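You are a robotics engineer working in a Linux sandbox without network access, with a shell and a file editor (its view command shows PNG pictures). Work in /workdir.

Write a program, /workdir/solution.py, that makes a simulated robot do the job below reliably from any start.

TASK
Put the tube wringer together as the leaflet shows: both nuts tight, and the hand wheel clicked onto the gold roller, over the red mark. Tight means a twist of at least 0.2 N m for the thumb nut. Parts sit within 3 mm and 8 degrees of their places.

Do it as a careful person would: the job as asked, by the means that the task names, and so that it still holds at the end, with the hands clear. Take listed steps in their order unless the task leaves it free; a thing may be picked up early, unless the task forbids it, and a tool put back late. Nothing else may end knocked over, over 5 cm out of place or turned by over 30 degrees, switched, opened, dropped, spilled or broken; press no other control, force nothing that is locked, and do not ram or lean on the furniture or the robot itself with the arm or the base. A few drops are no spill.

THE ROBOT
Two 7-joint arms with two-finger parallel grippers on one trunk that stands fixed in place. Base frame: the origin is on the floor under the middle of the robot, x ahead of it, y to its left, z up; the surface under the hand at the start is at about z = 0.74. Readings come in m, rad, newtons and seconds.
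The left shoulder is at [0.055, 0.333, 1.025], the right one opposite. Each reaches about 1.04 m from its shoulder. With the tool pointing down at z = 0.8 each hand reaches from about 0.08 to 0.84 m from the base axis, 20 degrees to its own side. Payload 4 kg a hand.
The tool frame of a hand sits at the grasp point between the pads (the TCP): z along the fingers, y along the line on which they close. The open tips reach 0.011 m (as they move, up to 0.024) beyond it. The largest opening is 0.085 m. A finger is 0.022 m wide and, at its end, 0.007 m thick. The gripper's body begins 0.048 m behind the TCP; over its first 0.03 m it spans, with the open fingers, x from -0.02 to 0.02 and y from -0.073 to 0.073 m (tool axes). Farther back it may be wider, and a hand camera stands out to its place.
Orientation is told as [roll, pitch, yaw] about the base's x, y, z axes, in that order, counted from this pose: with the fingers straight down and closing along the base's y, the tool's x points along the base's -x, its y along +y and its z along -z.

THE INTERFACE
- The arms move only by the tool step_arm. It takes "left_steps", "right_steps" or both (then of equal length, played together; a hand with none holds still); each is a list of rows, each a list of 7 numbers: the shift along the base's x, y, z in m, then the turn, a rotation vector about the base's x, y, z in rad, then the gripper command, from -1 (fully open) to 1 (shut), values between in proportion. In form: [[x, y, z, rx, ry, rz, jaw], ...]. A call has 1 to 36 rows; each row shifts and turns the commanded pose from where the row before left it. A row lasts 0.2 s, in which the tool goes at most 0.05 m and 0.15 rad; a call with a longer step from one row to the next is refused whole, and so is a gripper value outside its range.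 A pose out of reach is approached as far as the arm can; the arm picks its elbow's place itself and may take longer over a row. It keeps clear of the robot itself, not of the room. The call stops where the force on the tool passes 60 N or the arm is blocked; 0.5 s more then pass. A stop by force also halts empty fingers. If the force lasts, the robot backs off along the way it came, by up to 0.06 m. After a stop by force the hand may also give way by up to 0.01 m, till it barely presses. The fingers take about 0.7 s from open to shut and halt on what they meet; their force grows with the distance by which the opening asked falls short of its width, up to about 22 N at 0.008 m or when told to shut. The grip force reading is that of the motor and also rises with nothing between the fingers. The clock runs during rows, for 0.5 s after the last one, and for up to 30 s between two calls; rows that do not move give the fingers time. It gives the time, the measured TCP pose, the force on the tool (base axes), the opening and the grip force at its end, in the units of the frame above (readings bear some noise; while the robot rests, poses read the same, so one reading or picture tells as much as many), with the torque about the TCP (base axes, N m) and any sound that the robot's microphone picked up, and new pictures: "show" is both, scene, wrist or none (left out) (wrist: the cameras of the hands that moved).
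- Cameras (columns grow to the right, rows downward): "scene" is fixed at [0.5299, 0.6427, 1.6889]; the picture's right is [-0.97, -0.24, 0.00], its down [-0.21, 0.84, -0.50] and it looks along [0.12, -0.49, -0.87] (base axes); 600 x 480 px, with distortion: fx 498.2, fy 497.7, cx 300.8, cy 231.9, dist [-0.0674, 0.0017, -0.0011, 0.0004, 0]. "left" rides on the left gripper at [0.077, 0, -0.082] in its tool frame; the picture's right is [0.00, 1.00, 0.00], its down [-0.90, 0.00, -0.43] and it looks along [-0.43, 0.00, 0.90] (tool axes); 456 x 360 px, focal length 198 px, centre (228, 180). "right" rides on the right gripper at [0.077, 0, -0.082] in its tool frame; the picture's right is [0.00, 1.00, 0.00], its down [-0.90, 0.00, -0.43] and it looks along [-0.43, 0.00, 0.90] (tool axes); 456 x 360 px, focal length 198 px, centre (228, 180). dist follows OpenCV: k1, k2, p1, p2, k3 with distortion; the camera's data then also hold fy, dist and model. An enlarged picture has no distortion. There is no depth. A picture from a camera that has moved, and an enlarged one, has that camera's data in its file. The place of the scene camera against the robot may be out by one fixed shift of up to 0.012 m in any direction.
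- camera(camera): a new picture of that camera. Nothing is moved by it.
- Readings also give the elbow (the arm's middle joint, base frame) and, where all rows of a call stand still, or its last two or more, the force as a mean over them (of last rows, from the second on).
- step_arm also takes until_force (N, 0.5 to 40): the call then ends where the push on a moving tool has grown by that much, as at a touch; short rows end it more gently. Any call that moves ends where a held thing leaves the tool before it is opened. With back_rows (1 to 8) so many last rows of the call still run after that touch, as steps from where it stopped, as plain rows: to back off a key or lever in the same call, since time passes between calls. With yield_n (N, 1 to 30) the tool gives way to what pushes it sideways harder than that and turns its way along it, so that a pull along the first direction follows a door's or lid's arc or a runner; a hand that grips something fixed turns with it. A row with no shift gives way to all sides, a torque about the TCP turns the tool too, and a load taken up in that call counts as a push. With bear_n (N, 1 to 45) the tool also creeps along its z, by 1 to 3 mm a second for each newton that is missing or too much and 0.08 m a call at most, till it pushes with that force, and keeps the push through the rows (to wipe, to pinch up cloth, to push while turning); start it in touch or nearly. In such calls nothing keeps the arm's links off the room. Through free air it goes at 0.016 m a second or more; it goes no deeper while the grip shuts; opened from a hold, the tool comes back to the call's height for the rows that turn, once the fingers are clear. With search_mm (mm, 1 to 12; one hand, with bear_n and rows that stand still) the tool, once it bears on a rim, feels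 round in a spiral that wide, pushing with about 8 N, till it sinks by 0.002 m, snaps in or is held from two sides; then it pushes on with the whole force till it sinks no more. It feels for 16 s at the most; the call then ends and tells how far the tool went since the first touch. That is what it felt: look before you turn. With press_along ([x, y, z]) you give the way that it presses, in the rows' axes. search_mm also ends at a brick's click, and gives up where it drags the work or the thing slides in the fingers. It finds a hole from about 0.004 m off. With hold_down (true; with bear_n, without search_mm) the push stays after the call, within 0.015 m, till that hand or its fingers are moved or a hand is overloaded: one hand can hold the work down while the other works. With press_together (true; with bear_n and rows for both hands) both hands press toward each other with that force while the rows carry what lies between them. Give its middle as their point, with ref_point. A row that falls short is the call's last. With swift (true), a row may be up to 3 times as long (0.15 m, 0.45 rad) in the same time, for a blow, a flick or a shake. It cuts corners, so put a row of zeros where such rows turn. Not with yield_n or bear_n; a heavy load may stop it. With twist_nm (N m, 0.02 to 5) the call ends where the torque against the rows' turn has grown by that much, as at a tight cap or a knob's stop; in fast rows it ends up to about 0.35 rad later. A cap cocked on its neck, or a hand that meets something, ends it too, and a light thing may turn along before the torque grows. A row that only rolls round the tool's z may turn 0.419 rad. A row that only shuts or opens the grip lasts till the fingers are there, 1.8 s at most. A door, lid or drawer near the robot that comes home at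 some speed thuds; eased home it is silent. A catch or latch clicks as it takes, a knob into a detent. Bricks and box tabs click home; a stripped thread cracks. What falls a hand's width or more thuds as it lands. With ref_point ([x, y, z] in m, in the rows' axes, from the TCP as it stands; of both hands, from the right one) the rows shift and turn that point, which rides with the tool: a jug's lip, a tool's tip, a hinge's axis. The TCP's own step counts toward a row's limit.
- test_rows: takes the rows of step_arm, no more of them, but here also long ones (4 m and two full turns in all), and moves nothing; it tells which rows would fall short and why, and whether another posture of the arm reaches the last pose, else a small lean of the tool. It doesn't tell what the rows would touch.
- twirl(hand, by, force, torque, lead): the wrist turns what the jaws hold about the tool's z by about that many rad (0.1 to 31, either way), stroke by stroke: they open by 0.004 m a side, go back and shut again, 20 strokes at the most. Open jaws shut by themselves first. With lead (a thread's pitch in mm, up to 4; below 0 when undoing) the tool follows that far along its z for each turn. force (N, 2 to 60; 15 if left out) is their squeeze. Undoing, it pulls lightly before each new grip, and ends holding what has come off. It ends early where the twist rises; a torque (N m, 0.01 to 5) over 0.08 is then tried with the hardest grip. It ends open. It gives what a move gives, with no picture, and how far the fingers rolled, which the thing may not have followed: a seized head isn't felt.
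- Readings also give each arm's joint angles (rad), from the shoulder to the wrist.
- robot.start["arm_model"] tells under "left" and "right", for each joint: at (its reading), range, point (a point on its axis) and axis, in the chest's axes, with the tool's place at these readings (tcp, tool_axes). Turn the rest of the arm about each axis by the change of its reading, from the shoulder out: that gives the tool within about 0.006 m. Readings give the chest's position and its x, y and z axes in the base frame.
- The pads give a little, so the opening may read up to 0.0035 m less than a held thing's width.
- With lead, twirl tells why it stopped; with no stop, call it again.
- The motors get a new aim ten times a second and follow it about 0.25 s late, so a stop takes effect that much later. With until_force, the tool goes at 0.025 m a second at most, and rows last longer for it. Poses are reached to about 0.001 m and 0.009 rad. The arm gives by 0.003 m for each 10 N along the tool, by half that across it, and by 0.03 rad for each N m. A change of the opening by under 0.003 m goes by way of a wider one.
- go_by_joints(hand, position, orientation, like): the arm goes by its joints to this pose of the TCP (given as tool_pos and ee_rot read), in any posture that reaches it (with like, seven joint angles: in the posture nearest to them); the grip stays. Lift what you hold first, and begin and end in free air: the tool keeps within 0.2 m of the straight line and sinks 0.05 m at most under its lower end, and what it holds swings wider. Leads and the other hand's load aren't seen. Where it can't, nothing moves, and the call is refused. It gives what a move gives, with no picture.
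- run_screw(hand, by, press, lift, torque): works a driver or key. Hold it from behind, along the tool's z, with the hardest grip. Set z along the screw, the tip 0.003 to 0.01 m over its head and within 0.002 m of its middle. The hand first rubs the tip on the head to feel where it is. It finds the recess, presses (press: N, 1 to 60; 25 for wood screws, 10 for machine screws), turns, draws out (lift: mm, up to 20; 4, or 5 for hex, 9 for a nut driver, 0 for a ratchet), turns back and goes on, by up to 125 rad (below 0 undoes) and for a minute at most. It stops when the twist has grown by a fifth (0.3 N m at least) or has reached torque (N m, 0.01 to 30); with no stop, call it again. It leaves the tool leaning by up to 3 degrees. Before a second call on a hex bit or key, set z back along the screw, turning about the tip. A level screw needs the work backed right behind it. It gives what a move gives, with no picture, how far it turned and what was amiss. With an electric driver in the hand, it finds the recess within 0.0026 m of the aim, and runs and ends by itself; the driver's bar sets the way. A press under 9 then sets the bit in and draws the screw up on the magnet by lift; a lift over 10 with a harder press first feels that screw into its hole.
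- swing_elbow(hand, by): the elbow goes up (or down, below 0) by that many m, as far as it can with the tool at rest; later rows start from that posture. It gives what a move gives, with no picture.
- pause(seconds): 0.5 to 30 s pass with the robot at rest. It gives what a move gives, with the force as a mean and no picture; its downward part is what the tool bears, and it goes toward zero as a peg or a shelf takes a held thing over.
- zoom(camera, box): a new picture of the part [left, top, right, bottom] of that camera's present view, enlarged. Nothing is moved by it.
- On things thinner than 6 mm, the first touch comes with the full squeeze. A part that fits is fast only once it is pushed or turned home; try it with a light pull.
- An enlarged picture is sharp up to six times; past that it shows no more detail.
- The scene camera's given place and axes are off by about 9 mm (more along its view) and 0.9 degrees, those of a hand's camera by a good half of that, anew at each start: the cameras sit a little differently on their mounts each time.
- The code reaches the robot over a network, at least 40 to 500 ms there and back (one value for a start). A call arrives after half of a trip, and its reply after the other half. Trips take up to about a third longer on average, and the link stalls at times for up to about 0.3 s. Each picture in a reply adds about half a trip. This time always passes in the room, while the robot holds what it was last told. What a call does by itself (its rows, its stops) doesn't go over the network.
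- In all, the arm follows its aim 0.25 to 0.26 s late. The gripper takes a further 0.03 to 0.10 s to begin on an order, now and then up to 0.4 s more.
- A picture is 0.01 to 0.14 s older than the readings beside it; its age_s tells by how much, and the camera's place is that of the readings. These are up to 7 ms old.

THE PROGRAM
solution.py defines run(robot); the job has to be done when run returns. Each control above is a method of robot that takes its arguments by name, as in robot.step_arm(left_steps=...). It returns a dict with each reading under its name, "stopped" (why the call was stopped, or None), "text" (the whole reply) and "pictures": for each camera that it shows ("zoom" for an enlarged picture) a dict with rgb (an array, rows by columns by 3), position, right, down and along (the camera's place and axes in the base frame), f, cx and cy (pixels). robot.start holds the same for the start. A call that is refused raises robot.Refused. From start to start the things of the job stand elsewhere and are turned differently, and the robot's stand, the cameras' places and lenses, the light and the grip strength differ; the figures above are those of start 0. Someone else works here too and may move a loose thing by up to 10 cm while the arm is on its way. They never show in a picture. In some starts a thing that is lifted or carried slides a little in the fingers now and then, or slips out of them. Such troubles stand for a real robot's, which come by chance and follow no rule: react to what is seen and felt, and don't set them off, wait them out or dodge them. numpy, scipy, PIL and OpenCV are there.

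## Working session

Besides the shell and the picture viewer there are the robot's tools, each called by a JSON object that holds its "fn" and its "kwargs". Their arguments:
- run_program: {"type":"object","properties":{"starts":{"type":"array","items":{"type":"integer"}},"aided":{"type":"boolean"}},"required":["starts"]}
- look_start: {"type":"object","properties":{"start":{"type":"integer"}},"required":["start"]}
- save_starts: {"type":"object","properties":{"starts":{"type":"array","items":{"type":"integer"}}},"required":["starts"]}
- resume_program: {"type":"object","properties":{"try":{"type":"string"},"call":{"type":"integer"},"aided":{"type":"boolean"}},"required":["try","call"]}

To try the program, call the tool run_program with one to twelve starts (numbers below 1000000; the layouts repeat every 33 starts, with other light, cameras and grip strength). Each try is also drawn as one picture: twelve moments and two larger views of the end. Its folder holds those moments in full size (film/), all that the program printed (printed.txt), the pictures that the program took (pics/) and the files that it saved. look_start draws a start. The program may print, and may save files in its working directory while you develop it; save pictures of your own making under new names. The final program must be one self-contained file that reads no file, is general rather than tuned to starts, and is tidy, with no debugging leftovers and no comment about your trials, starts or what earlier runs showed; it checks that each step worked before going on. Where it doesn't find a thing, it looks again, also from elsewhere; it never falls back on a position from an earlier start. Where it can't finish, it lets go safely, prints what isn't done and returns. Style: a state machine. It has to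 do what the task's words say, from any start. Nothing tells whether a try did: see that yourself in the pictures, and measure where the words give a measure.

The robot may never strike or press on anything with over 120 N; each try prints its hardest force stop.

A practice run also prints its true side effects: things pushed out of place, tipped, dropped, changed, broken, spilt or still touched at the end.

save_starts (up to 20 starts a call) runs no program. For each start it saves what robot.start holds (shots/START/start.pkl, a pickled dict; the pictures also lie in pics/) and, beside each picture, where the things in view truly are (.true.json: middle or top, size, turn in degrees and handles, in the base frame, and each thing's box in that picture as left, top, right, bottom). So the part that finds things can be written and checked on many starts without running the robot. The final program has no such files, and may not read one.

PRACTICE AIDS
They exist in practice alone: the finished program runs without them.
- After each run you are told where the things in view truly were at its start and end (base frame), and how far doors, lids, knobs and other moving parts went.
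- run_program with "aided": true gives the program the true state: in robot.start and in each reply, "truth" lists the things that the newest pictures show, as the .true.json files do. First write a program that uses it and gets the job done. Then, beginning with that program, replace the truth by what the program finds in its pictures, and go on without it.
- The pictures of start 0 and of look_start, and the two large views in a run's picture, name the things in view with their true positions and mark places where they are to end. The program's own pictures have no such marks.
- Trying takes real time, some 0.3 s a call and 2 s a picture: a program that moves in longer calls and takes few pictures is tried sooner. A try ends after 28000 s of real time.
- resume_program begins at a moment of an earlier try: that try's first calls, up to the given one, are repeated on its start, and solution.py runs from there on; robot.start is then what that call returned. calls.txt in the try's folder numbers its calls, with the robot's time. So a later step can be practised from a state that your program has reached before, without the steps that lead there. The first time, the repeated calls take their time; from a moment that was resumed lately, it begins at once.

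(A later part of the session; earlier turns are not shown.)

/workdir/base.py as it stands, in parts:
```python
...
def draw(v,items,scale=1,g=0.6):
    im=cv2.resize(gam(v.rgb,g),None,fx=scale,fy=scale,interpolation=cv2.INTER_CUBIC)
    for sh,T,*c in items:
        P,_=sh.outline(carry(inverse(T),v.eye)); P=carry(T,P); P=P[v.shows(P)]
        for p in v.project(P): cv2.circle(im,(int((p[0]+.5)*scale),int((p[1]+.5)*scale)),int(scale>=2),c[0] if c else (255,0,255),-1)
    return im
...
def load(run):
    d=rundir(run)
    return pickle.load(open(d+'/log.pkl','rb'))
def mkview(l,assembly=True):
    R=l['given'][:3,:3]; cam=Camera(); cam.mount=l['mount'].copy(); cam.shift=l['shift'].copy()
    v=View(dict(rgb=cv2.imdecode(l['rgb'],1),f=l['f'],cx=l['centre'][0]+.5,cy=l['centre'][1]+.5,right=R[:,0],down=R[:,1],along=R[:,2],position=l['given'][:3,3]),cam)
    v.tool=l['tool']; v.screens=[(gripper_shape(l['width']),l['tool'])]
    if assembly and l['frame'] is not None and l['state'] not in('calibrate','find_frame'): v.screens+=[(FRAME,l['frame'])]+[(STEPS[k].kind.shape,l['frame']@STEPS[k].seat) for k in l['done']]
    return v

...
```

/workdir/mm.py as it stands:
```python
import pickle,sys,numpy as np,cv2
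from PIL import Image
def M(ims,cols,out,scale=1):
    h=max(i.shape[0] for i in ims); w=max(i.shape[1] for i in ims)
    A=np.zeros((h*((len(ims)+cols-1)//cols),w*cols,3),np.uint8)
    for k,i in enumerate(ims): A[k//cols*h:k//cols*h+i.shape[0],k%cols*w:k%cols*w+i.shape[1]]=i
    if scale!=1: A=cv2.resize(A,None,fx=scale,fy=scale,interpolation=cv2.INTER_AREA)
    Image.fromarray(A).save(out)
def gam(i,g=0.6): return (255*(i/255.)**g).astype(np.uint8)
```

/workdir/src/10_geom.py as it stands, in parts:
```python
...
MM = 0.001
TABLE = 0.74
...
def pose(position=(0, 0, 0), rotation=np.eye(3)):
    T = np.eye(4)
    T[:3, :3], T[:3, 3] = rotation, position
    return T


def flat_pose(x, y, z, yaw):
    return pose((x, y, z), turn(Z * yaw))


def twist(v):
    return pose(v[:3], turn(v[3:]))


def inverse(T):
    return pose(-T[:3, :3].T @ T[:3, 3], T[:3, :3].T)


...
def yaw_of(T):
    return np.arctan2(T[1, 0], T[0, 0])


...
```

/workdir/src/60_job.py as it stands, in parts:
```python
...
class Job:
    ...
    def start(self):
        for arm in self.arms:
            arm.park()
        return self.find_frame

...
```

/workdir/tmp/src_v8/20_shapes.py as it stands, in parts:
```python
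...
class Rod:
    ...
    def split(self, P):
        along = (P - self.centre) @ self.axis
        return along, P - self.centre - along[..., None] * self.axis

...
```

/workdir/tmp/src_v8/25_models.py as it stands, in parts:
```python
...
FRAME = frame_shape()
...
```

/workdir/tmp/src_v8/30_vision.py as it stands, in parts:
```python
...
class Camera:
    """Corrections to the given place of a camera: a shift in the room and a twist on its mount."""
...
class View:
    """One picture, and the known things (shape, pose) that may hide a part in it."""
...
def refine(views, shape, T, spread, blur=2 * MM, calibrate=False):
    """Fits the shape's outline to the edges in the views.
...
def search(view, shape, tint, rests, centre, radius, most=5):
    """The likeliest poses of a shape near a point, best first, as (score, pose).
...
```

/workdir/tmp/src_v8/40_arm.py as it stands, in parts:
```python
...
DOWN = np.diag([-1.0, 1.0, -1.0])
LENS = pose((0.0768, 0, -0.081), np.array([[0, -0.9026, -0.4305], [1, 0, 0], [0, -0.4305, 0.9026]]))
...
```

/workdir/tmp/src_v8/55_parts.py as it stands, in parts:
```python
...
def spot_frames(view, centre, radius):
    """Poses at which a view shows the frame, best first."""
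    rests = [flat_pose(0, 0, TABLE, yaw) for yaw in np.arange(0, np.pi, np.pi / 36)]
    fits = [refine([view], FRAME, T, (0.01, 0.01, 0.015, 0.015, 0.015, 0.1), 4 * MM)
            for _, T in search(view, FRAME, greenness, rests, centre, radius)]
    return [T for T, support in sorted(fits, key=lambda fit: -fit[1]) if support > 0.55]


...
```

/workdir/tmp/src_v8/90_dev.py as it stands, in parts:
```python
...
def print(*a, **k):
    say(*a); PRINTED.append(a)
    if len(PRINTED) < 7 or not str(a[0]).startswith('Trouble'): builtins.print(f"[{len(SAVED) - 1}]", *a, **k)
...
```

{"fn": "run_program", "kwargs": {"starts": [30,31,32,1020,2044,3101,4207,5313,6422,7537,8645,9758]}}

```text
start 30: the program ran to its end; ended at 826 s after 247 calls; force stops 0; side effects: none; picture: runs/031_start30/film.png
truly, at the start (base frame, m): gold roller middle [0.616, -0.134, 0.761], turned 33.0 degrees; silver roller middle [0.682, -0.128, 0.761], turned 4.0 degrees; pressure block middle [0.707, 0.372, 0.755], turned -83.0 degrees; pressure block middle [0.515, 0.186, 0.755], turned -31.0 degrees; wringer bridge middle [0.61, 0.282, 0.752], turned -134.0 degrees; hand wheel middle [0.755, -0.133, 0.769], turned 176.0 degrees; thumb nut middle [0.55, 0.084, 0.747], turned -155.0 degrees; thumb nut middle [0.639, 0.442, 0.747], turned -26.0 degrees; roller rest middle [0.687, -0.128, 0.746], turned -94.0 degrees
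truly, at the end (base frame, m): gold roller middle [0.666, 0.065, 0.775], turned 173.0 degrees; silver roller middle [0.666, 0.076, 0.801], turned 180.0 degrees; pressure block middle [0.666, 0.024, 0.821], turned -90.0 degrees; pressure block middle [0.666, 0.126, 0.821], turned -90.0 degrees; wringer bridge middle [0.666, 0.074, 0.849], turned 90.0 degrees; hand wheel middle [0.666, -0.003, 0.775], turned 180.0 degrees; thumb nut middle [0.647, 0.126, 0.853], turned -141.0 degrees; thumb nut middle [0.685, 0.024, 0.853], turned 19.0 degrees; blue painting middle [0.576, -0.5, 0.748], turned -86.0 degrees
A thumb nut is tight to 0.28 N m.
A thumb nut is tight to 0.28 N m.
The tube wringer is assembled.

start 31: the program ran to its end; ended at 1383 s after 434 calls; force stops 0; side effects: none; picture: runs/031_start31/film.png
truly, at the start (base frame, m): gold roller middle [0.537, -0.177, 0.761], turned 21.0 degrees; silver roller middle [0.603, -0.184, 0.761], turned -8.0 degrees; pressure block middle [0.689, 0.19, 0.755], turned 112.0 degrees; pressure block middle [0.599, 0.204, 0.755], turned 111.0 degrees; wringer bridge middle [0.428, 0.229, 0.752], turned -120.0 degrees; hand wheel middle [0.673, -0.205, 0.769], turned 164.0 degrees; thumb nut middle [0.667, 0.117, 0.747], turned 1.0 degrees; thumb nut middle [0.555, 0.324, 0.747], turned -162.0 degrees; roller rest middle [0.607, -0.186, 0.746], turned -106.0 degrees
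truly, at the end (base frame, m): gold roller middle [0.566, 0.065, 0.775], turned 2.0 degrees; silver roller middle [0.566, 0.076, 0.801], turned 1.0 degrees; pressure block middle [0.566, 0.126, 0.821], turned 90.0 degrees; pressure block middle [0.566, 0.024, 0.821], turned 90.0 degrees; wringer bridge middle [0.567, 0.074, 0.849], turned 90.0 degrees; hand wheel middle [0.566, -0.003, 0.775], turned 180.0 degrees; thumb nut middle [0.547, 0.126, 0.853], turned 53.0 degrees; thumb nut middle [0.585, 0.024, 0.853], turned 175.0 degrees; blue painting middle [0.476, -0.5, 0.748], turned -86.0 degrees; green painting middle [0.606, -0.5, 0.748], turned -93.0 degrees
Trouble: the thumb nut is not where it was seen
A thumb nut is tight to 0.28 N m.
Trouble: the part left the fingers
Trouble: the arm fell short
Trouble: the part left the fingers
A thumb nut is tight to 0.28 N m.
The tube wringer is assembled.

start 32: the program ran to its end; ended at 2454 s after 683 calls; force stops 0; side effects: none; picture: runs/031_start32/film.png
truly, at the start (base frame, m): gold roller middle [0.493, -0.345, 0.761], turned 72.0 degrees; silver roller middle [0.54, -0.299, 0.761], turned 43.0 degrees; pressure block middle [0.536, -0.086, 0.755], turned 176.0 degrees; pressure block middle [0.577, 0.25, 0.755], turned -105.0 degrees; wringer bridge middle [0.486, 0.075, 0.752], turned -41.0 degrees; hand wheel middle [0.6, -0.257, 0.769], turned -145.0 degrees; thumb nut middle [0.728, -0.068, 0.747], turned 117.0 degrees; thumb nut middle [0.718, 0.094, 0.747], turned 167.0 degrees; roller rest middle [0.544, -0.296, 0.746], turned -55.0 degrees; blue painting middle [0.526, -0.6, 0.748], turned -86.0 degrees
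truly, at the end (base frame, m): gold roller middle [0.616, -0.035, 0.775], turned 159.0 degrees; silver roller middle [0.616, -0.025, 0.801], turned -8.0 degrees; pressure block middle [0.616, 0.026, 0.821], turned 0.0 degrees; pressure block middle [0.616, -0.076, 0.821], turned 180.0 degrees; wringer bridge middle [0.617, -0.025, 0.849], turned 90.0 degrees; hand wheel middle [0.616, -0.103, 0.775], turned 180.0 degrees; thumb nut middle [0.597, 0.026, 0.853], turned -150.0 degrees; thumb nut middle [0.635, -0.076, 0.853], turned -172.0 degrees; blue painting middle [0.526, -0.6, 0.748], turned -86.0 degrees; roller rest middle [0.544, -0.296, 0.746], turned -55.0 degrees; crimson swatch middle [0.604, 0.627, 0.75], turned -96.0 degrees; green painting middle [0.656, -0.6, 0.748], turned -93.0 degrees
Trouble: the part left the fingers
Trouble: the pressure block is not where it was seen
Trouble: the part left the fingers
Trouble: the part left the fingers
Trouble: the bridge is not where it was seen
Trouble: the bridge is not where it was seen
Trouble: the bridge is not where it was seen
Trouble: no way to take the bridge to its place
Trouble: the bridge is not where it was seen
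Trouble: no way to take the bridge to its place
Trouble: the arm fell short
Trouble: the bridge is not where it was seen
A thumb nut is tight to 0.28 N m.
Trouble: the part left the fingers
A thumb nut is tight to 0.28 N m.
The tube wringer is assembled.

start 1020: the program ran to its end; ended at 951 s after 265 calls; force stops 0; side effects: none; picture: runs/031_start1020/film.png
truly, at the start (base frame, m): gold roller middle [0.616, -0.134, 0.761], turned 33.0 degrees; silver roller middle [0.682, -0.128, 0.761], turned 4.0 degrees; pressure block middle [0.707, 0.372, 0.755], turned -83.0 degrees; pressure block middle [0.515, 0.186, 0.755], turned -31.0 degrees; wringer bridge middle [0.61, 0.282, 0.752], turned -134.0 degrees; hand wheel middle [0.755, -0.133, 0.769], turned 176.0 degrees; thumb nut middle [0.55, 0.084, 0.747], turned -155.0 degrees; thumb nut middle [0.639, 0.442, 0.747], turned -26.0 degrees
truly, at the end (base frame, m): gold roller middle [0.666, 0.065, 0.775], turned 180.0 degrees; silver roller middle [0.666, 0.076, 0.801], turned 180.0 degrees; pressure block middle [0.666, 0.024, 0.821], turned -90.0 degrees; pressure block middle [0.666, 0.126, 0.821], turned -90.0 degrees; wringer bridge middle [0.667, 0.074, 0.849], turned 90.0 degrees; hand wheel middle [0.666, -0.003, 0.775], turned -180.0 degrees; thumb nut middle [0.647, 0.126, 0.853], turned 46.0 degrees; thumb nut middle [0.685, 0.024, 0.853], turned -145.0 degrees; blue painting middle [0.576, -0.5, 0.748], turned -86.0 degrees
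A thumb nut is tight to 0.28 N m.
A thumb nut is tight to 0.28 N m.
The tube wringer is assembled.

start 2044: the program ran to its end; ended at 884 s after 292 calls; force stops 0; side effects: none; picture: runs/031_start2044/film.png
truly, at the start (base frame, m): gold roller middle [0.537, -0.177, 0.761], turned 21.0 degrees; silver roller middle [0.603, -0.184, 0.761], turned -8.0 degrees; pressure block middle [0.689, 0.19, 0.755], turned 112.0 degrees; pressure block middle [0.599, 0.204, 0.755], turned 111.0 degrees; wringer bridge middle [0.428, 0.229, 0.752], turned -120.0 degrees; hand wheel middle [0.673, -0.205, 0.769], turned 164.0 degrees; thumb nut middle [0.667, 0.117, 0.747], turned 1.0 degrees; thumb nut middle [0.555, 0.324, 0.747], turned -162.0 degrees; roller rest middle [0.607, -0.186, 0.746], turned -106.0 degrees
truly, at the end (base frame, m): gold roller middle [0.566, 0.065, 0.775], turned 2.0 degrees; silver roller middle [0.566, 0.075, 0.801], turned 2.0 degrees; pressure block middle [0.566, 0.126, 0.821], turned 90.0 degrees; pressure block middle [0.566, 0.024, 0.821], turned 90.0 degrees; wringer bridge middle [0.566, 0.076, 0.849], turned 90.0 degrees; hand wheel middle [0.567, -0.003, 0.775], turned 180.0 degrees; thumb nut middle [0.585, 0.024, 0.853], turned 50.0 degrees; thumb nut middle [0.547, 0.126, 0.853], turned -112.0 degrees; blue painting middle [0.476, -0.5, 0.748], turned -86.0 degrees; green painting middle [0.606, -0.5, 0.748], turned -93.0 degrees
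Trouble: the gold roller is the wrong way round
A thumb nut is tight to 0.28 N m.
A thumb nut is tight to 0.28 N m.
The tube wringer is assembled.

start 3101: the program ran to its end; ended at 879 s after 247 calls; force stops 0; side effects: none; picture: runs/031_start3101/film.png
truly, at the start (base frame, m): gold roller middle [0.493, -0.345, 0.761], turned 72.0 degrees; silver roller middle [0.54, -0.299, 0.761], turned 43.0 degrees; pressure block middle [0.536, -0.086, 0.755], turned 176.0 degrees; pressure block middle [0.577, 0.25, 0.755], turned -105.0 degrees; wringer bridge middle [0.486, 0.075, 0.752], turned -41.0 degrees; hand wheel middle [0.6, -0.257, 0.769], turned -145.0 degrees; thumb nut middle [0.728, -0.068, 0.747], turned 117.0 degrees; thumb nut middle [0.718, 0.094, 0.747], turned 167.0 degrees; roller rest middle [0.544, -0.296, 0.746], turned -55.0 degrees; blue painting middle [0.526, -0.6, 0.748], turned -86.0 degrees
truly, at the end (base frame, m): gold roller middle [0.617, -0.035, 0.775], turned 179.0 degrees; silver roller middle [0.616, -0.025, 0.801], turned 178.0 degrees; pressure block middle [0.616, 0.026, 0.821], turned -180.0 degrees; pressure block middle [0.616, -0.076, 0.821], turned -180.0 degrees; wringer bridge middle [0.617, -0.025, 0.849], turned -90.0 degrees; hand wheel middle [0.617, -0.103, 0.775], turned 180.0 degrees; thumb nut middle [0.597, 0.026, 0.853], turned -129.0 degrees; blue painting middle [0.526, -0.6, 0.748], turned -86.0 degrees; roller rest middle [0.545, -0.295, 0.746], turned -55.0 degrees; crimson swatch middle [0.604, 0.628, 0.75], turned -96.0 degrees; green painting middle [0.656, -0.6, 0.748], turned -93.0 degrees
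A thumb nut is tight to 0.28 N m.
A thumb nut is tight to 0.28 N m.
The tube wringer is assembled.

start 4207: the program ran to its end; ended at 892 s after 242 calls; force stops 0; side effects: none; picture: runs/031_start4207/film.png
truly, at the start (base frame, m): gold roller middle [0.622, -0.167, 0.761], turned 24.0 degrees; silver roller middle [0.688, -0.171, 0.761], turned -6.0 degrees; pressure block middle [0.544, 0.158, 0.755], turned 95.0 degrees; pressure block middle [0.529, -0.042, 0.755], turned 19.0 degrees; wringer bridge middle [0.69, 0.271, 0.752], turned 29.0 degrees; hand wheel middle [0.759, -0.189, 0.769], turned 166.0 degrees; thumb nut middle [0.541, 0.073, 0.747], turned 125.0 degrees; thumb nut middle [0.762, 0.047, 0.747], turned -131.0 degrees; roller rest middle [0.692, -0.173, 0.746], turned -104.0 degrees
truly, at the end (base frame, m): gold roller middle [0.666, 0.015, 0.775], turned 0.0 degrees; silver roller middle [0.667, 0.026, 0.801], turned 0.0 degrees; pressure block middle [0.666, -0.026, 0.821], turned 90.0 degrees; pressure block middle [0.666, 0.076, 0.821], turned 0.0 degrees; wringer bridge middle [0.667, 0.024, 0.849], turned -90.0 degrees; hand wheel middle [0.665, -0.053, 0.775], turned 179.0 degrees; thumb nut middle [0.647, 0.076, 0.853], turned 166.0 degrees; thumb nut middle [0.685, -0.026, 0.853], turned -158.0 degrees; blue painting middle [0.576, -0.55, 0.748], turned -86.0 degrees
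A thumb nut is tight to 0.28 N m.
A thumb nut is tight to 0.28 N m.
The tube wringer is assembled.

start 5313: the program ran to its end; ended at 916 s after 269 calls; force stops 0; side effects: none; picture: runs/031_start5313/film.png
truly, at the start (base frame, m): gold roller middle [0.626, -0.156, 0.761], turned 26.0 degrees; silver roller middle [0.692, -0.158, 0.761], turned -4.0 degrees; pressure block middle [0.723, 0.283, 0.755], turned 16.0 degrees; pressure block middle [0.805, 0.318, 0.755], turned 85.0 degrees; wringer bridge middle [0.659, 0.436, 0.752], turned -76.0 degrees; hand wheel middle [0.764, -0.172, 0.769], turned 169.0 degrees; thumb nut middle [0.638, 0.254, 0.747], turned 119.0 degrees; thumb nut middle [0.847, 0.045, 0.747], turned -11.0 degrees; blue painting middle [0.626, -0.45, 0.748], turned -86.0 degrees
truly, at the end (base frame, m): gold roller middle [0.716, 0.115, 0.775], turned 176.0 degrees; silver roller middle [0.716, 0.126, 0.801], turned 0.0 degrees; pressure block middle [0.716, 0.176, 0.821], turned 0.0 degrees; pressure block middle [0.716, 0.074, 0.821], turned 90.0 degrees; wringer bridge middle [0.716, 0.124, 0.849], turned 90.0 degrees; hand wheel middle [0.717, 0.047, 0.775], turned 2.0 degrees; thumb nut middle [0.697, 0.176, 0.853], turned 178.0 degrees; thumb nut middle [0.735, 0.074, 0.853], turned -8.0 degrees; blue painting middle [0.626, -0.45, 0.748], turned -86.0 degrees
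A thumb nut is tight to 0.28 N m.
A thumb nut is tight to 0.28 N m.
The tube wringer is assembled.

start 6422: the program ran to its end; ended at 882 s after 422 calls; force stops 0; side effects: none; picture: runs/031_start6422/film.png
truly, at the start (base frame, m): gold roller middle [0.642, -0.178, 0.761], turned 8.0 degrees; silver roller middle [0.703, -0.2, 0.761], turned -22.0 degrees; pressure block middle [0.708, 0.266, 0.755], turned -157.0 degrees; pressure block middle [0.739, 0.016, 0.755], turned -129.0 degrees; wringer bridge middle [0.544, 0.287, 0.752], turned 145.0 degrees; hand wheel middle [0.767, -0.236, 0.769], turned 150.0 degrees; thumb nut middle [0.588, 0.12, 0.747], turned -142.0 degrees; thumb nut middle [0.565, -0.055, 0.747], turned -102.0 degrees
truly, at the end (base frame, m): gold roller middle [0.642, -0.178, 0.761], turned 8.0 degrees; silver roller middle [0.703, -0.2, 0.761], turned -22.0 degrees; pressure block middle [0.708, 0.266, 0.755], turned -157.0 degrees; pressure block middle [0.739, 0.016, 0.755], turned -129.0 degrees; wringer bridge middle [0.544, 0.287, 0.752], turned 145.0 degrees; hand wheel middle [0.767, -0.236, 0.769], turned 150.0 degrees; thumb nut middle [0.588, 0.12, 0.747], turned -142.0 degrees; thumb nut middle [0.565, -0.055, 0.747], turned -102.0 degrees; blue painting middle [0.576, -0.55, 0.748], turned -86.0 degrees
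Trouble: the views of the frame don't agree
Trouble: the views of the frame don't agree
Trouble: the views of the frame don't agree
Trouble: the views of the frame don't agree
Trouble: the views of the frame don't agree
Trouble: the views of the frame don't agree
Trouble: the views of the frame don't agree
Trouble: the views of the frame don't agree
Trouble: the views of the frame don't agree
Trouble: the views of the frame don't agree
Trouble: the views of the frame don't agree
Trouble: the views of the frame don't agree
Trouble: the views of the frame don't agree
Trouble: the views of the frame don't agree
Trouble: the views of the frame don't agree
Trouble: the views of the frame don't agree
Trouble: the views of the frame don't agree
Trouble: the views of the frame don't agree
Trouble: the views of the frame don't agree
Trouble: the views of the frame don't agree
Trouble: the views of the frame don't agree
Trouble: the views of the frame don't agree
Trouble: the views of the frame don't agree
Trouble: the views of the frame don't agree
Trouble: the views of the frame don't agree
Trouble: the views of the frame don't agree
Trouble: the views of the frame don't agree
Trouble: the views of the frame don't agree
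Trouble: the views of the frame don't agree
Trouble: the views of the frame don't agree
Not fitted: gold roller, silver roller, pressure block, pressure block, bridge, thumb nut, thumb nut, hand wheel.

start 7537: the program ran to its end; ended at 1092 s after 300 calls; force stops 0; side effects: none; picture: runs/031_start7537/film.png
truly, at the start (base frame, m): gold roller middle [0.274, -0.1, 0.761], turned 7.0 degrees; silver roller middle [0.336, -0.124, 0.761], turned -23.0 degrees; pressure block middle [0.577, 0.109, 0.755], turned -133.0 degrees; pressure block middle [0.365, 0.33, 0.755], turned -151.0 degrees; wringer bridge middle [0.56, 0.285, 0.752], turned -70.0 degrees; hand wheel middle [0.399, -0.161, 0.769], turned 149.0 degrees; thumb nut middle [0.501, 0.03, 0.747], turned 76.0 degrees; thumb nut middle [0.568, 0.042, 0.747], turned 67.0 degrees; roller rest middle [0.34, -0.126, 0.746], turned -120.0 degrees; tube wringer leaflet middle [0.749, 0.077, 0.873], turned -98.0 degrees
truly, at the end (base frame, m): gold roller middle [0.416, 0.065, 0.775], turned 175.0 degrees; silver roller middle [0.416, 0.076, 0.801], turned 166.0 degrees; pressure block middle [0.416, 0.126, 0.821], turned 0.0 degrees; pressure block middle [0.416, 0.024, 0.821], turned -180.0 degrees; wringer bridge middle [0.417, 0.076, 0.849], turned 90.0 degrees; hand wheel middle [0.416, -0.003, 0.775], turned 180.0 degrees; thumb nut middle [0.435, 0.024, 0.853], turned 100.0 degrees; thumb nut middle [0.397, 0.126, 0.853], turned 73.0 degrees; blue painting middle [0.326, -0.5, 0.748], turned -86.0 degrees; green painting middle [0.456, -0.5, 0.748], turned -93.0 degrees; crimson swatch middle [0.404, 0.727, 0.75], turned -96.0 degrees; navy swatch middle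 [0.473, 0.728, 0.75], turned -96.0 degrees; orange swatch middle [0.535, 0.726, 0.75], turned -94.0 degrees
Trouble: the arm fell short
Trouble: the part left the fingers
A thumb nut is tight to 0.28 N m.
A thumb nut is tight to 0.28 N m.
The tube wringer is assembled.

start 8645: the program ran to its end; ended at 1109 s after 305 calls; force stops 0; side effects: none; picture: runs/031_start8645/film.png
truly, at the start (base frame, m): gold roller middle [0.493, -0.345, 0.761], turned 72.0 degrees; silver roller middle [0.54, -0.299, 0.761], turned 43.0 degrees; pressure block middle [0.536, -0.086, 0.755], turned 176.0 degrees; pressure block middle [0.577, 0.25, 0.755], turned -105.0 degrees; wringer bridge middle [0.486, 0.075, 0.752], turned -41.0 degrees; hand wheel middle [0.6, -0.257, 0.769], turned -145.0 degrees; thumb nut middle [0.728, -0.068, 0.747], turned 117.0 degrees; thumb nut middle [0.718, 0.094, 0.747], turned 167.0 degrees; roller rest middle [0.544, -0.296, 0.746], turned -55.0 degrees; blue painting middle [0.526, -0.6, 0.748], turned -86.0 degrees
truly, at the end (base frame, m): gold roller middle [0.616, -0.035, 0.775], turned 5.0 degrees; silver roller middle [0.616, -0.025, 0.801], turned 3.0 degrees; pressure block middle [0.616, 0.026, 0.821], turned 180.0 degrees; pressure block middle [0.616, -0.076, 0.821], turned -180.0 degrees; wringer bridge middle [0.615, -0.025, 0.849], turned -90.0 degrees; hand wheel middle [0.617, -0.103, 0.775], turned -180.0 degrees; thumb nut middle [0.635, -0.076, 0.853], turned -171.0 degrees; blue painting middle [0.526, -0.6, 0.748], turned -86.0 degrees; roller rest middle [0.544, -0.296, 0.746], turned -55.0 degrees
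Trouble: the part left the fingers
A thumb nut is tight to 0.28 N m.
A thumb nut is tight to 0.25 N m.
The tube wringer is assembled.

start 9758: the program ran to its end; ended at 883 s after 267 calls; force stops 0; side effects: none; picture: runs/031_start9758/film.png
truly, at the start (base frame, m): gold roller middle [0.425, -0.241, 0.761], turned 28.0 degrees; silver roller middle [0.491, -0.24, 0.761], turned -1.0 degrees; pressure block middle [0.714, 0.276, 0.755], turned 105.0 degrees; pressure block middle [0.706, 0.033, 0.755], turned -153.0 degrees; wringer bridge middle [0.433, 0.26, 0.752], turned -100.0 degrees; hand wheel middle [0.563, -0.251, 0.769], turned 171.0 degrees; thumb nut middle [0.604, 0.178, 0.747], turned -92.0 degrees; thumb nut middle [0.457, 0.072, 0.747], turned -95.0 degrees; roller rest middle [0.496, -0.241, 0.746], turned -99.0 degrees
truly, at the end (base frame, m): gold roller middle [0.566, -0.035, 0.775], turned 5.0 degrees; silver roller middle [0.566, -0.024, 0.801], turned 4.0 degrees; pressure block middle [0.566, 0.026, 0.821], turned 0.0 degrees; pressure block middle [0.566, -0.076, 0.821], turned -180.0 degrees; wringer bridge middle [0.566, -0.025, 0.849], turned 90.0 degrees; hand wheel middle [0.565, -0.103, 0.775], turned 180.0 degrees; thumb nut middle [0.547, 0.026, 0.853], turned -38.0 degrees; thumb nut middle [0.585, -0.076, 0.853], turned -84.0 degrees; blue painting middle [0.476, -0.6, 0.748], turned -86.0 degrees; crimson swatch middle [0.554, 0.627, 0.75], turned -96.0 degrees; green painting middle [0.606, -0.6, 0.748], turned -93.0 degrees; roller rest middle [0.496, -0.241, 0.746], turned -99.0 degrees; navy swatch middle [0.623, 0.628, 0.75], turned -96.0 degrees; mint swatch middle [0.554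, 0.712, 0.75], turned -90.0 degrees
A thumb nut is tight to 0.28 N m.
A thumb nut is tight to 0.28 N m.
The tube wringer is assembled.
```

```bash
cd /workdir; ls runs/031_start6422/pics/*.png | head -20 | sed 's#.*/##' | paste -sd' '; python3 - <<'E'
import glob,cv2,numpy as np
fs=sorted(glob.glob(f'runs/031_start6422/pics/*.png'))
sel=[f for f in fs if 'zoom' in f][:5]+[fs[2]]
im=[cv2.resize(cv2.imread(f),(456,360)) for f in sel]
cv2.imwrite('tmp/chk.png',np.vstack([np.hstack(im[:3]),np.hstack(im[3:])]))
E
```

```text
000_left.png 000_right.png 000_scene.png 005_scene.png 008_zoom.png 010_zoom.png 013_zoom.png 015_zoom.png 018_zoom.png 023_scene.png 026_zoom.png 028_zoom.png 031_zoom.png 033_zoom.png 036_zoom.png 041_scene.png 044_zoom.png 046_zoom.png 049_zoom.png 051_zoom.png
```

View /workdir/tmp/chk.png

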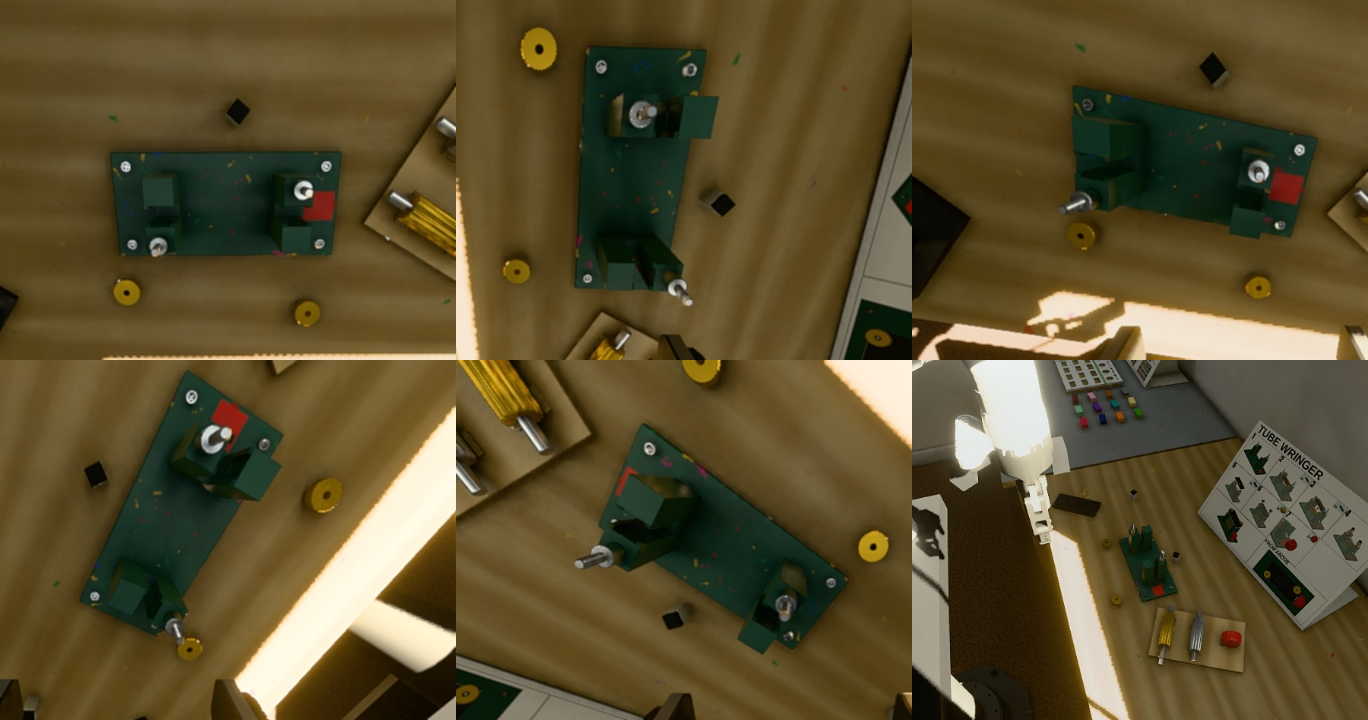

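```bash
cd /workdir; export OMP_NUM_THREADS=1 OPENBLAS_NUM_THREADS=1; cat runs/031_start6422/pics/010_zoom.json; cat > t33.py <<'E'
from base import *
def pic(f):
    j=json.load(open(f[:-4]+'.json')); j['rgb']=cv2.imread(f)[:,:,::-1]; return j
def views(d,names,cam):
    return [View(pic(f'{d}/pics/{n:03d}_zoom.png'),cam) for n in names]
if __name__=='__main__':
    d='runs/031_start6422'; cam=Camera()
    v0=views(d,[8],cam)[0]
    rests = [flat_pose(0, 0, TABLE, yaw) for yaw in np.arange(0, np.pi, np.pi / 36)]
    for sc,T in search(v0,FRAME,greenness,rests,np.array([0.666,0.025,0.74]),0.08):
        T,s=refine([v0],FRAME,T,(0.01, 0.01, 0.015, 0.015, 0.015, 0.1), 4 * MM); print(sc,s,T[:3,3],np.degrees(yaw_of(T)))
    T=spot_frames(v0,np.array([0.666,0.025,0.74]),0.08)[0]; F=flat_pose(*T[:2,3],TABLE,yaw_of(T))
    vs=views(d,[10,13,15,18],cam)
    F2,s=refine(vs,FRAME,F,(0.01, 0.01, 0, 0, 0, 0.05), 7 * MM, calibrate=True); print(s,F2[:3,3],np.degrees(yaw_of(F2)),cam.mount*1000)
    for v in vs: print(refine([v],FRAME,F2,[0]*6,0.3*MM)[1])
    cv2.imwrite('tmp/chk.png',np.vstack([np.hstack([draw(v,[(FRAME,F2)],1.5) for v in vs[k:k+2]]) for k in (0,2)])[:,:,::-1])
E
python3 t33.py; grep -h "FRAME s=" runs/0[23]*_start*/dev.txt | grep "\]  *\[.*\] \[" | sed 's/.* s=\([0-9.]*\).*/\1/' | sort | uniq -c | paste -sd' '
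```

```text
{"position": [0.602, 0.0567, 1.0028], "right": [0.9997, 0.0233, 0.0027], "down": [0.0198, -0.9034, 0.4284], "along": [0.0124, -0.4282, -0.9036], "f": 302.1, "cx": 108.3, "cy": 274.5, "age_s": 0.023}0.789031982421875 0.6729146942038314 [0.6535 0.028  0.7264] 89.82334061419597
0.33004574811435505 [0.6577 0.027  0.74  ] 93.66909785898982 [ -0.4114   1.9116 -10.8996  15.6547  12.3437 -67.9459]
0.4328361037937151
0.5100952852285542
0.22058645529820262
0.1957639132203559
      2 0.63       2 0.65       1 0.69       2 0.70       5 0.71       6 0.72      10 0.73      11 0.74       6 0.75       7 0.76      17 0.77       5 0.78       4 0.79       5 0.80       3 0.81       1 0.84
```

View /workdir/tmp/chk.png

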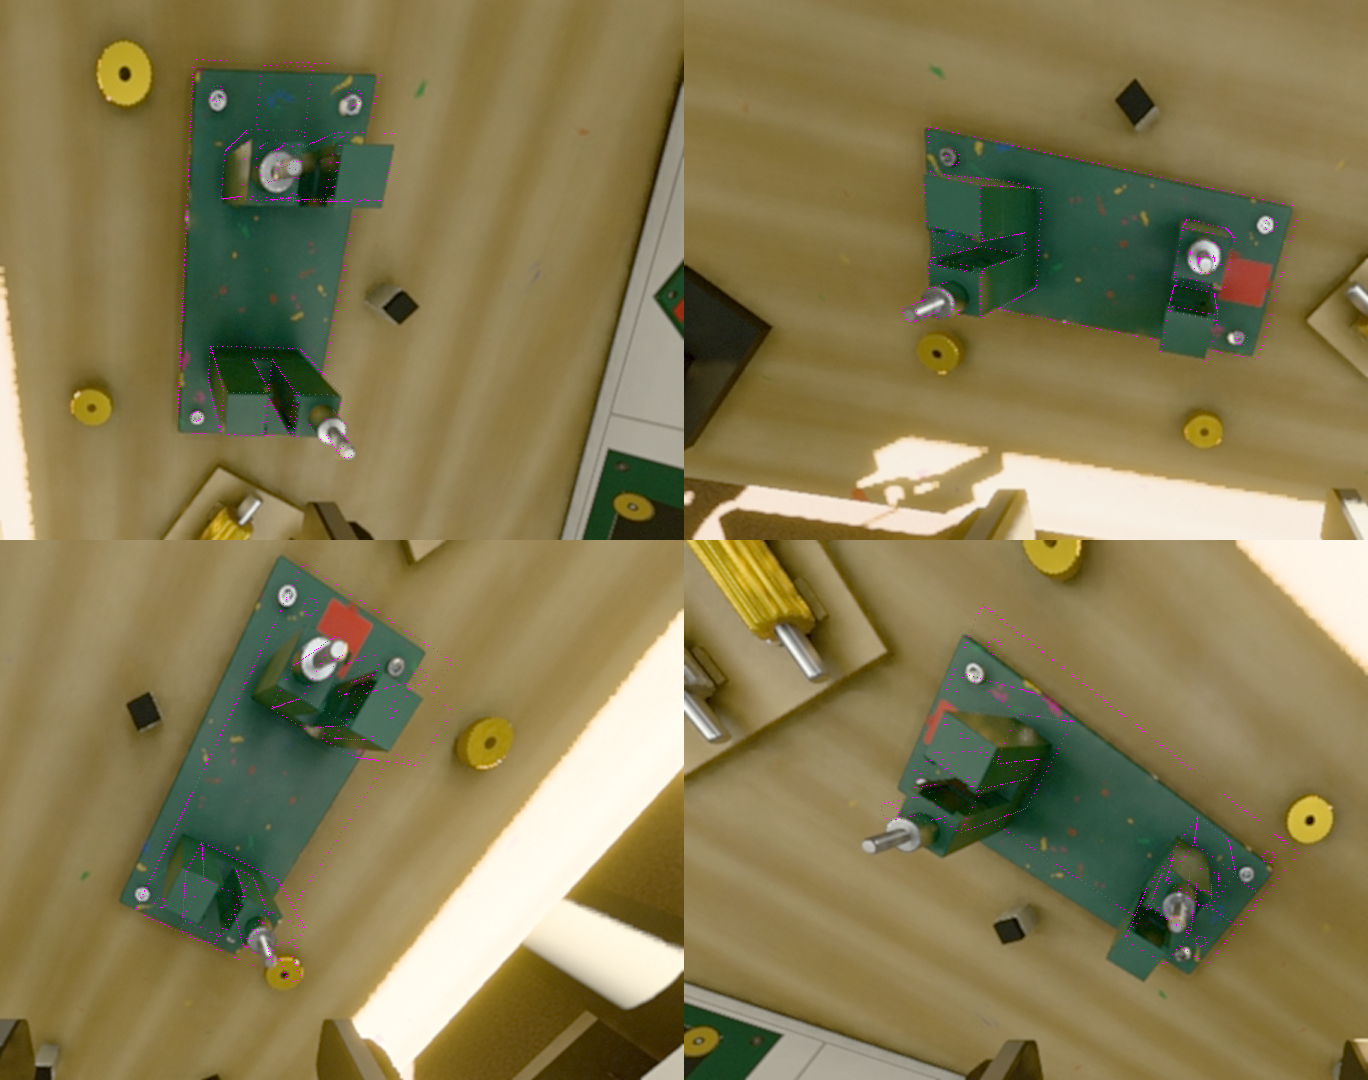

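{"fn": "save_starts", "kwargs": {"starts": [6422]}}

```text
shots/6422: start.pkl, pics/000_scene.true.json, pics/000_right.true.json, pics/000_left.true.json
```

```bash
cd /workdir; export OMP_NUM_THREADS=1 OPENBLAS_NUM_THREADS=1; cat > t34.py <<'E'
from t33 import *
st=pickle.load(open('shots/6422/start.pkl','rb'))
d='runs/031_start6422'
for side in ('left','right'):
    P=pose(st[side+'_tool_pos'],Rotation.from_euler('xyz',st[side+'_ee_rot']).as_matrix()@DOWN)
    print(side,((P@LENS)[:3,3]-st['pictures'][side]['position'])*1000)
    shift=(P@LENS)[:3,3]-st['pictures'][side]['position']
cam=Camera(); cam.shift=shift
v0=views(d,[8],cam)[0]
T=spot_frames(v0,np.array([0.666,0.025,0.74]),0.08)[0]; print(T[:3,3]); F=flat_pose(*T[:2,3],TABLE,yaw_of(T))
vs=views(d,[10,13,15,18],cam)
for v in vs: print([ (T[:3,3],round(np.degrees(yaw_of(T)),1)) for T in spot_frames(v,F[:3,3],0.04)])
F2,s=refine(vs,FRAME,F,(0.01, 0.01, 0, 0, 0, 0.05), 7 * MM, calibrate=True); print(s,F2[:3,3],np.degrees(yaw_of(F2)),cam.mount*1000)
cam.mount=np.zeros(6)
F2,s=refine(vs,FRAME,flat_pose(0.666,0.025,TABLE,np.pi/2),(0.01, 0.01, 0, 0, 0, 0.05), 7 * MM, calibrate=True); print(s,F2[:3,3],np.degrees(yaw_of(F2)),cam.mount*1000)
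cam.mount=np.zeros(6)
F2,s=refine(vs,FRAME,F,(0.01, 0.01, 0, 0, 0, 0.05), 14 * MM, calibrate=True); print(s,F2[:3,3],np.degrees(yaw_of(F2)),cam.mount*1000)
E
python3 t34.py;  grep -h "FRAME s=" runs/0[23]*_start*/dev.txt | grep "\]  *\[.*\] \[" | sed 's/.*\] \[//; s/\]//' | python3 -c "
import sys,numpy as np
a=np.array([[float(x) for x in l.split()] for l in sys.stdin]); print(len(a),a.std(0),abs(a).max(0))"
```

```text
left [0.2382 0.1    2.2462]
right [-0.5  0.2 -0.8]
[0.653  0.0282 0.7256]
[(array([0.6609, 0.014 , 0.7253]), np.float64(89.8))]
[(array([0.6534, 0.026 , 0.7252]), np.float64(89.8))]
[(array([0.6625, 0.036 , 0.7254]), np.float64(89.8))]
[(array([0.6747, 0.0282, 0.726 ]), np.float64(89.9))]
0.33413697384055846 [0.6572 0.0275 0.74  ] 93.73932672353155 [ -1.2472   1.4057 -12.0299  12.333   15.4529 -69.2608]
0.7094330483276902 [0.6642 0.0247 0.74  ] 89.97757303930143 [  2.3494  -0.7517 -16.8994   9.7355   4.6584  -1.4675]
0.7090574296385488 [0.6642 0.0247 0.74  ] 89.97777101388489 [  2.3427  -0.7535 -16.9007   9.7254   4.6806  -1.4497]
87 [3.41251213 3.00382815 5.6173652  5.65445378 4.88621129 5.57114017] [ 8.53  8.04 14.89 15.26 13.64 17.08]
```

```bash
cd /workdir; export OMP_NUM_THREADS=1 OPENBLAS_NUM_THREADS=1; cat > t35.py <<'E'
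from base import *
rng=np.random.default_rng(int(sys.argv[1]))
res=[]
for d in sorted(glob.glob('runs/030_start*')+glob.glob('runs/027_start*'))[int(sys.argv[1])::2]:
    L=pickle.load(open(d+'/log.pkl','rb'))
    first=next(l for l in L if l['state']=='find_frame'); ls=[l for l in L if l['state']=='calibrate' and l['side']==first['side']][:4]
    Ftrue=ls[0]['fits'][0][2]; mount=ls[0]['mount']
    for rep in range(3):
        err=rng.normal(size=6)*[.008,.008,.014,.013,.013,.013]
        cam=Camera(); cam.shift=ls[0]['shift']
        def mk(l):
            v=mkview(l,False); v.camera=cam; v.given=v.given@twist(mount)@inverse(twist(err)); return v
        vs=[mk(l) for l in ls]; v0=mk(first)
        g=spot_frames(v0,Ftrue[:3,3],0.08)
        if not g: print('no guess',err*1000); continue
        F=flat_pose(*g[0][:2,3],TABLE,yaw_of(g[0])); row=[]
        for blur in (7,14,24):
            cam.mount=np.zeros(6); t=time.process_time()
            F2,s=refine(vs,FRAME,F,(0.01,0.01,0,0,0,0.05),blur*MM,calibrate=True)
            row.append((round(s,2),round(np.linalg.norm((F2-Ftrue)[:3,3])*1000,1),round(time.process_time()-t,1)))
        res.append([r[1]<1 for r in row]+[max(row)[1]<1])
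        if not all(res[-1]): print(d[5:],np.round(err*1000),[tuple(map(float,r)) for r in row],flush=True)
print(len(res),np.sum(res,0))
E
(timeout 400 python3 t35.py 0 > tmp/a.txt 2>&1 &  timeout 400 python3 t35.py 1 > tmp/b.txt 2>&1; wait); cat tmp/a.txt tmp/b.txt
```

```text
027_start111 [ 10.   8. -10. -16.  -8.   1.] [(0.41, 5.8, 0.3), (0.74, 0.0, 0.4), (0.74, 0.0, 0.4)]
027_start111 [-19.  -2. -17. -10.  -7.  -4.] [(0.33, 22.1, 0.3), (0.38, 6.7, 0.4), (0.74, 0.0, 0.5)]
027_start200 [11.  6.  4. -4. 19. 25.] [(0.3, 17.5, 0.3), (0.77, 0.0, 0.4), (0.77, 0.0, 0.4)]
027_start200 [ 14.  11.   5. -16.  -0.   9.] [(0.34, 20.7, 0.3), (0.72, 0.1, 0.4), (0.77, 0.0, 0.5)]
027_start207 [-10.   3.   6.   9. -15.  -9.] [(0.48, 4.6, 0.3), (0.71, 0.0, 0.4), (0.71, 0.0, 0.4)]
027_start207 [ 13.  11.   9. -29.   1.   9.] [(0.32, 20.3, 0.3), (0.34, 12.3, 0.4), (0.71, 0.0, 0.5)]
027_start40 [  8.  -5.  26. -17.  -9.  12.] [(0.34, 9.7, 0.3), (0.72, 0.0, 0.4), (0.72, 0.0, 0.4)]
027_start40 [  0.  16.   3.  -8.  -5. -14.] [(0.32, 13.0, 0.3), (0.72, 0.0, 0.4), (0.72, 0.0, 0.4)]
030_start27 [ -2.  13.  -6. -10.   3.  13.] [(0.39, 3.7, 0.3), (0.72, 0.0, 0.3), (0.72, 0.0, 0.4)]
030_start55 [-18.   3.  -8.   1.  -1.   3.] [(0.29, 14.0, 0.3), (0.72, 0.0, 0.4), (0.72, 0.0, 0.4)]
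030_start55 [  6.   7.   1. -19.  -2. -10.] [(0.33, 9.2, 0.3), (0.72, 0.0, 0.4), (0.72, 0.0, 0.4)]
030_start58 [-11.   2.  -8. -13. -14.   3.] [(0.29, 10.9, 0.3), (0.79, 0.0, 0.4), (0.79, 0.0, 0.4)]
030_start58 [-19.  10.   5.   6.   5.   5.] [(0.38, 16.5, 0.3), (0.36, 12.7, 0.3), (0.79, 0.0, 0.4)]
030_start60 [  3.  -3. -27.  -1. -10.  14.] [(0.28, 9.9, 0.3), (0.69, 0.0, 0.4), (0.69, 0.0, 0.4)]
030_start62 [13.  7. 15.  1. 12.  5.] [(0.33, 18.3, 0.3), (0.55, 1.3, 0.4), (0.76, 0.0, 0.4)]
030_start62 [  5.  -1. -21.  13. -25.  -3.] [(0.31, 6.3, 0.3), (0.76, 0.0, 0.4), (0.76, 0.0, 0.4)]
030_start89 [ -4.  11.   5.  -6. -25. -17.] [(0.3, 18.4, 0.3), (0.71, 0.0, 0.4), (0.71, 0.0, 0.4)]
33 [16 29 33 33]
027_start172 [  3.   7.   5. -17.  12.   6.] [(0.32, 7.7, 0.3), (0.69, 0.0, 0.4), (0.69, 0.0, 0.5)]
027_start198 [-22. -15.  -2.  -5.   3.   3.] [(0.34, 18.4, 0.3), (0.27, 7.2, 0.4), (0.73, 0.0, 0.5)]
027_start198 [17. -9. -5. 27.  8.  9.] [(0.32, 24.6, 0.3), (0.32, 17.9, 0.4), (0.73, 0.0, 0.5)]
027_start203 [ -4. -13.   2.   1. -16.  -9.] [(0.35, 11.4, 0.3), (0.74, 0.0, 0.4), (0.74, 0.0, 0.4)]
027_start203 [  5.   7.   4. -11.  10.  -7.] [(0.32, 7.0, 0.3), (0.74, 0.0, 0.4), (0.74, 0.0, 0.4)]
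030_start57 [ 14.  -1. -10.   2.  -2.  11.] [(0.37, 14.4, 0.3), (0.78, 0.0, 0.4), (0.78, 0.0, 0.4)]
030_start57 [ 12. -12. -35.   8.  33. -13.] [(0.18, 34.1, 0.3), (0.33, 24.2, 0.3), (0.38, 12.3, 0.4)]
030_start59 [  0.  -9. -15.  19.  -1.  -1.] [(0.32, 17.2, 0.3), (0.35, 13.1, 0.4), (0.5, 2.7, 0.4)]
030_start61 [ -9.   1. -30.  -0.  12.  -3.] [(0.29, 10.7, 0.3), (0.72, 0.0, 0.4), (0.72, 0.0, 0.4)]
030_start87 [-13.   7.  -8. -15.   8.  17.] [(0.36, 10.8, 0.3), (0.72, 0.0, 0.4), (0.72, 0.0, 0.4)]
030_start93 [  4.   1. -13.  37.  11. -15.] [(0.33, 10.4, 0.3), (0.35, 6.7, 0.4), (0.73, 0.0, 0.4)]
030_start93 [  8. -22.   1. -21.  14.   2.] [(0.33, 13.3, 0.3), (0.36, 6.1, 0.4), (0.73, 0.0, 0.4)]
33 [21 27 31 31]
```

```bash
cd /workdir; python3 - <<'E'
import glob,re
for s in ('031_start7537','031_start31','031_start32','031_start2044'):
    C=[l.split() for l in open(f'runs/{s}/calls.txt') if l[0].isdigit()]
    out=[];t=0
    for c in C:
        dt=float(c[1])-t;t=float(c[1]); n={'step_arm':'s','zoom':'Z','go_by_joints':'PARK','twirl':'T','camera':'C'}[c[3]]
        out.append((f'#{c[0]}:' if n=='PARK' else '')+n+(f'{dt:.0f}' if n=='s' else ''))
    if s!='031_start32': print(s,' '.join(out)[:1500 if s!='031_start2044' else 400],'\n')
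E
```

```text
031_start7537 #1:PARK #2:PARK C s5 Z s4 Z s4 Z s4 Z s4 Z s6 Z s10 Z s10 Z s11 Z s11 s1 s2 #25:PARK s2 Z s9 Z s10 Z s11 Z s10 Z s8 Z s10 Z s4 Z s4 Z s4 Z s36 Z s5 Z s2 Z s2 s2 s1 s1 s1 s1 s2 s2 s5 s1 Z s1 s1 s1 s1 s8 s1 s2 s1 s1 s3 s2 s3 Z s2 Z s2 s2 s1 s1 s2 s5 s1 Z s1 s1 s5 s2 s1 s1 s1 s3 s1 s3 Z s2 Z s2 s2 s1 s2 s2 s5 s1 Z s1 s1 s1 s4 s1 s2 s1 s1 s3 s2 s2 Z s2 Z s2 s2 s1 s1 s1 s1 s1 s1 s1 s2 s8 s1 Z s1 s2 s1 Z s1 s1 s1 s3 s1 s2 s1 s1 s3 s2 s5 Z s2 Z s2 s2 s1 s2 s9 s1 s2 s2 #160:PARK s3 Z s7 Z s8 Z s8 Z s9 Z s6 Z s9 Z s4 Z s4 Z s4 Z s25 Z s6 Z s2 Z s3 s2 s1 s1 s2 s2 s5 s1 Z s1 s1 s4 s1 s1 s2 s1 s3 s2 s5 Z s2 Z s2 s2 s1 s1 s2 s4 s1 Z s1 s1 s1 s1 s2 T s2 T s2 T s2 T s2 T s2 T s1 s1 s2 s1 s3 s2 s4 Z s3 Z s2 s2 s1 s1 s3 s4 s1 Z s1 s1 s2 T s2 T s2 T s2 T s2 T s2 T s1 s2 s2 s1 s3 s2 s3 Z s2 Z s2 s2 s1 s1 s1 s1 s1 s2 s2 s3 s1 Z s1 s1 s1 s4 s2 s1 s2 s1 s2 s3 s1 s3 #299:PARK #300:PARK 

031_start31 #1:PARK #2:PARK C s5 Z s4 Z s3 Z s3 Z s3 Z s6 Z s10 Z s10 Z s10 Z s10 Z s10 Z s12 Z s2 Z s2 s2 s1 s1 s2 s6 s1 Z s1 s8 s1 s1 s1 s1 s3 s1 s3 Z s2 Z s1 s2 s1 s2 s6 s1 Z s1 s5 s1 s1 s1 s1 s3 s1 s4 Z s2 Z s1 s2 s1 s1 s1 s2 s4 s1 Z s1 s1 s1 s2 s1 Z s1 s1 s1 s3 s1 s1 s1 s1 s3 s1 s2 Z s2 Z s1 s2 s1 s1 s2 s8 s1 s1 Z s1 s2 s1 Z s1 s1 s1 s1 s2 s7 s1 s1 s1 s1 s3 s1 s3 Z s2 Z s1 s2 s1 s1 s2 s7 s1 Z s1 s1 s1 s1 s1 s1 s1 s3 s1 s1 s1 s1 s3 s1 s5 Z s2 Z s3 Z s2 Z s1 s1 s2 #160:PARK s3 Z s5 Z s6 Z s6 Z s6 Z s6 Z s6 Z s3 Z s3 Z s3 Z s34 Z s8 Z s2 Z s2 s2 s1 s1 s2 s5 s1 Z s1 s1 s1 s1 s2 s1 Z s1 s1 s1 s2 s10 T s1 T s1 T s1 T s1 T s1 T s1 s1 s1 s1 s3 s1 s4 Z s2 Z s3 s2 s1 s2 s3 s1 s1 s1 #236:PARK s3 Z s6 Z s6 Z s5 Z s6 Z s5 Z s8 Z s3 Z s3 Z s3 Z s35 Z s12 Z s2 s1 s1 s1 s4 #266:PARK s3 Z s6 Z s6 Z s6 Z s6 Z s5 Z s7 Z s3 Z s3 Z s3 Z s35 Z s17 Z s2 Z s8 Z s2 Z s2 s2 s1 s1 s1 s2 s2 s4 s1 Z s1 s2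 s1 s1 s8 Z s2 Z s7 s2 s1 s2 s4 s1 Z s1 s2 s1 s2 s4 Z s2 Z s2 s2 s1 s2 s8 s3 s1 s1 s1 #339:PARK s3 Z s6 Z s6 Z s6 Z s6 Z s6 Z s8 Z s3 Z s3 Z s3 Z s35 Z s15 Z s2 Z s2 s2 s1 s1 s2 s5 s1 Z s1 s1 s1 s1 s2 T s1 T s1 T s1 T s1 T s1 T s1 s1 s1 s1 s3 s1 s2 #397:PARK s5 Z s3 Z s3 Z s3 Z s3 Z s2 Z s2 s2 s1 s1 s2 s2 s4 s1 Z s1 s1 s1 s1 s1 s3 s1 s1 s1 s1 s1 s3 s1 #432:PARK s2 #434:PARK 

031_start2044 #1:PARK #2:PARK C s4 Z s4 Z s3 Z s3 Z s3 Z s6 Z s10 Z s10 Z s10 Z s10 Z s9 Z s13 Z s2 Z s3 Z s2 Z s2 s2 s1 s1 s2 s8 s3 s1 Z s1 s3 s1 Z s1 s2 s1 s1 s7 Z s2 Z s7 Z s2 Z s2 s2 s1 s1 s1 s1 s2 s8 s1 Z s1 s1 s1 s8 s1 s1 s1 s1 s3 s1 s3 Z s2 Z s1 s2 s1 s1 s2 s6 s1 Z s1 s5 s1 s1 s1 s1 s3 s1 s5 Z s2 Z s1 s2 s1 s1 s2 s4 s1 Z s1 s1 s1 s2 s1 Z s1 s1 s1 s1 s1 s2 s6 s1 Z s1 s1 s3 s1 s1 s1 s1 s3 s1 s2 Z s2 Z s1 s 
```

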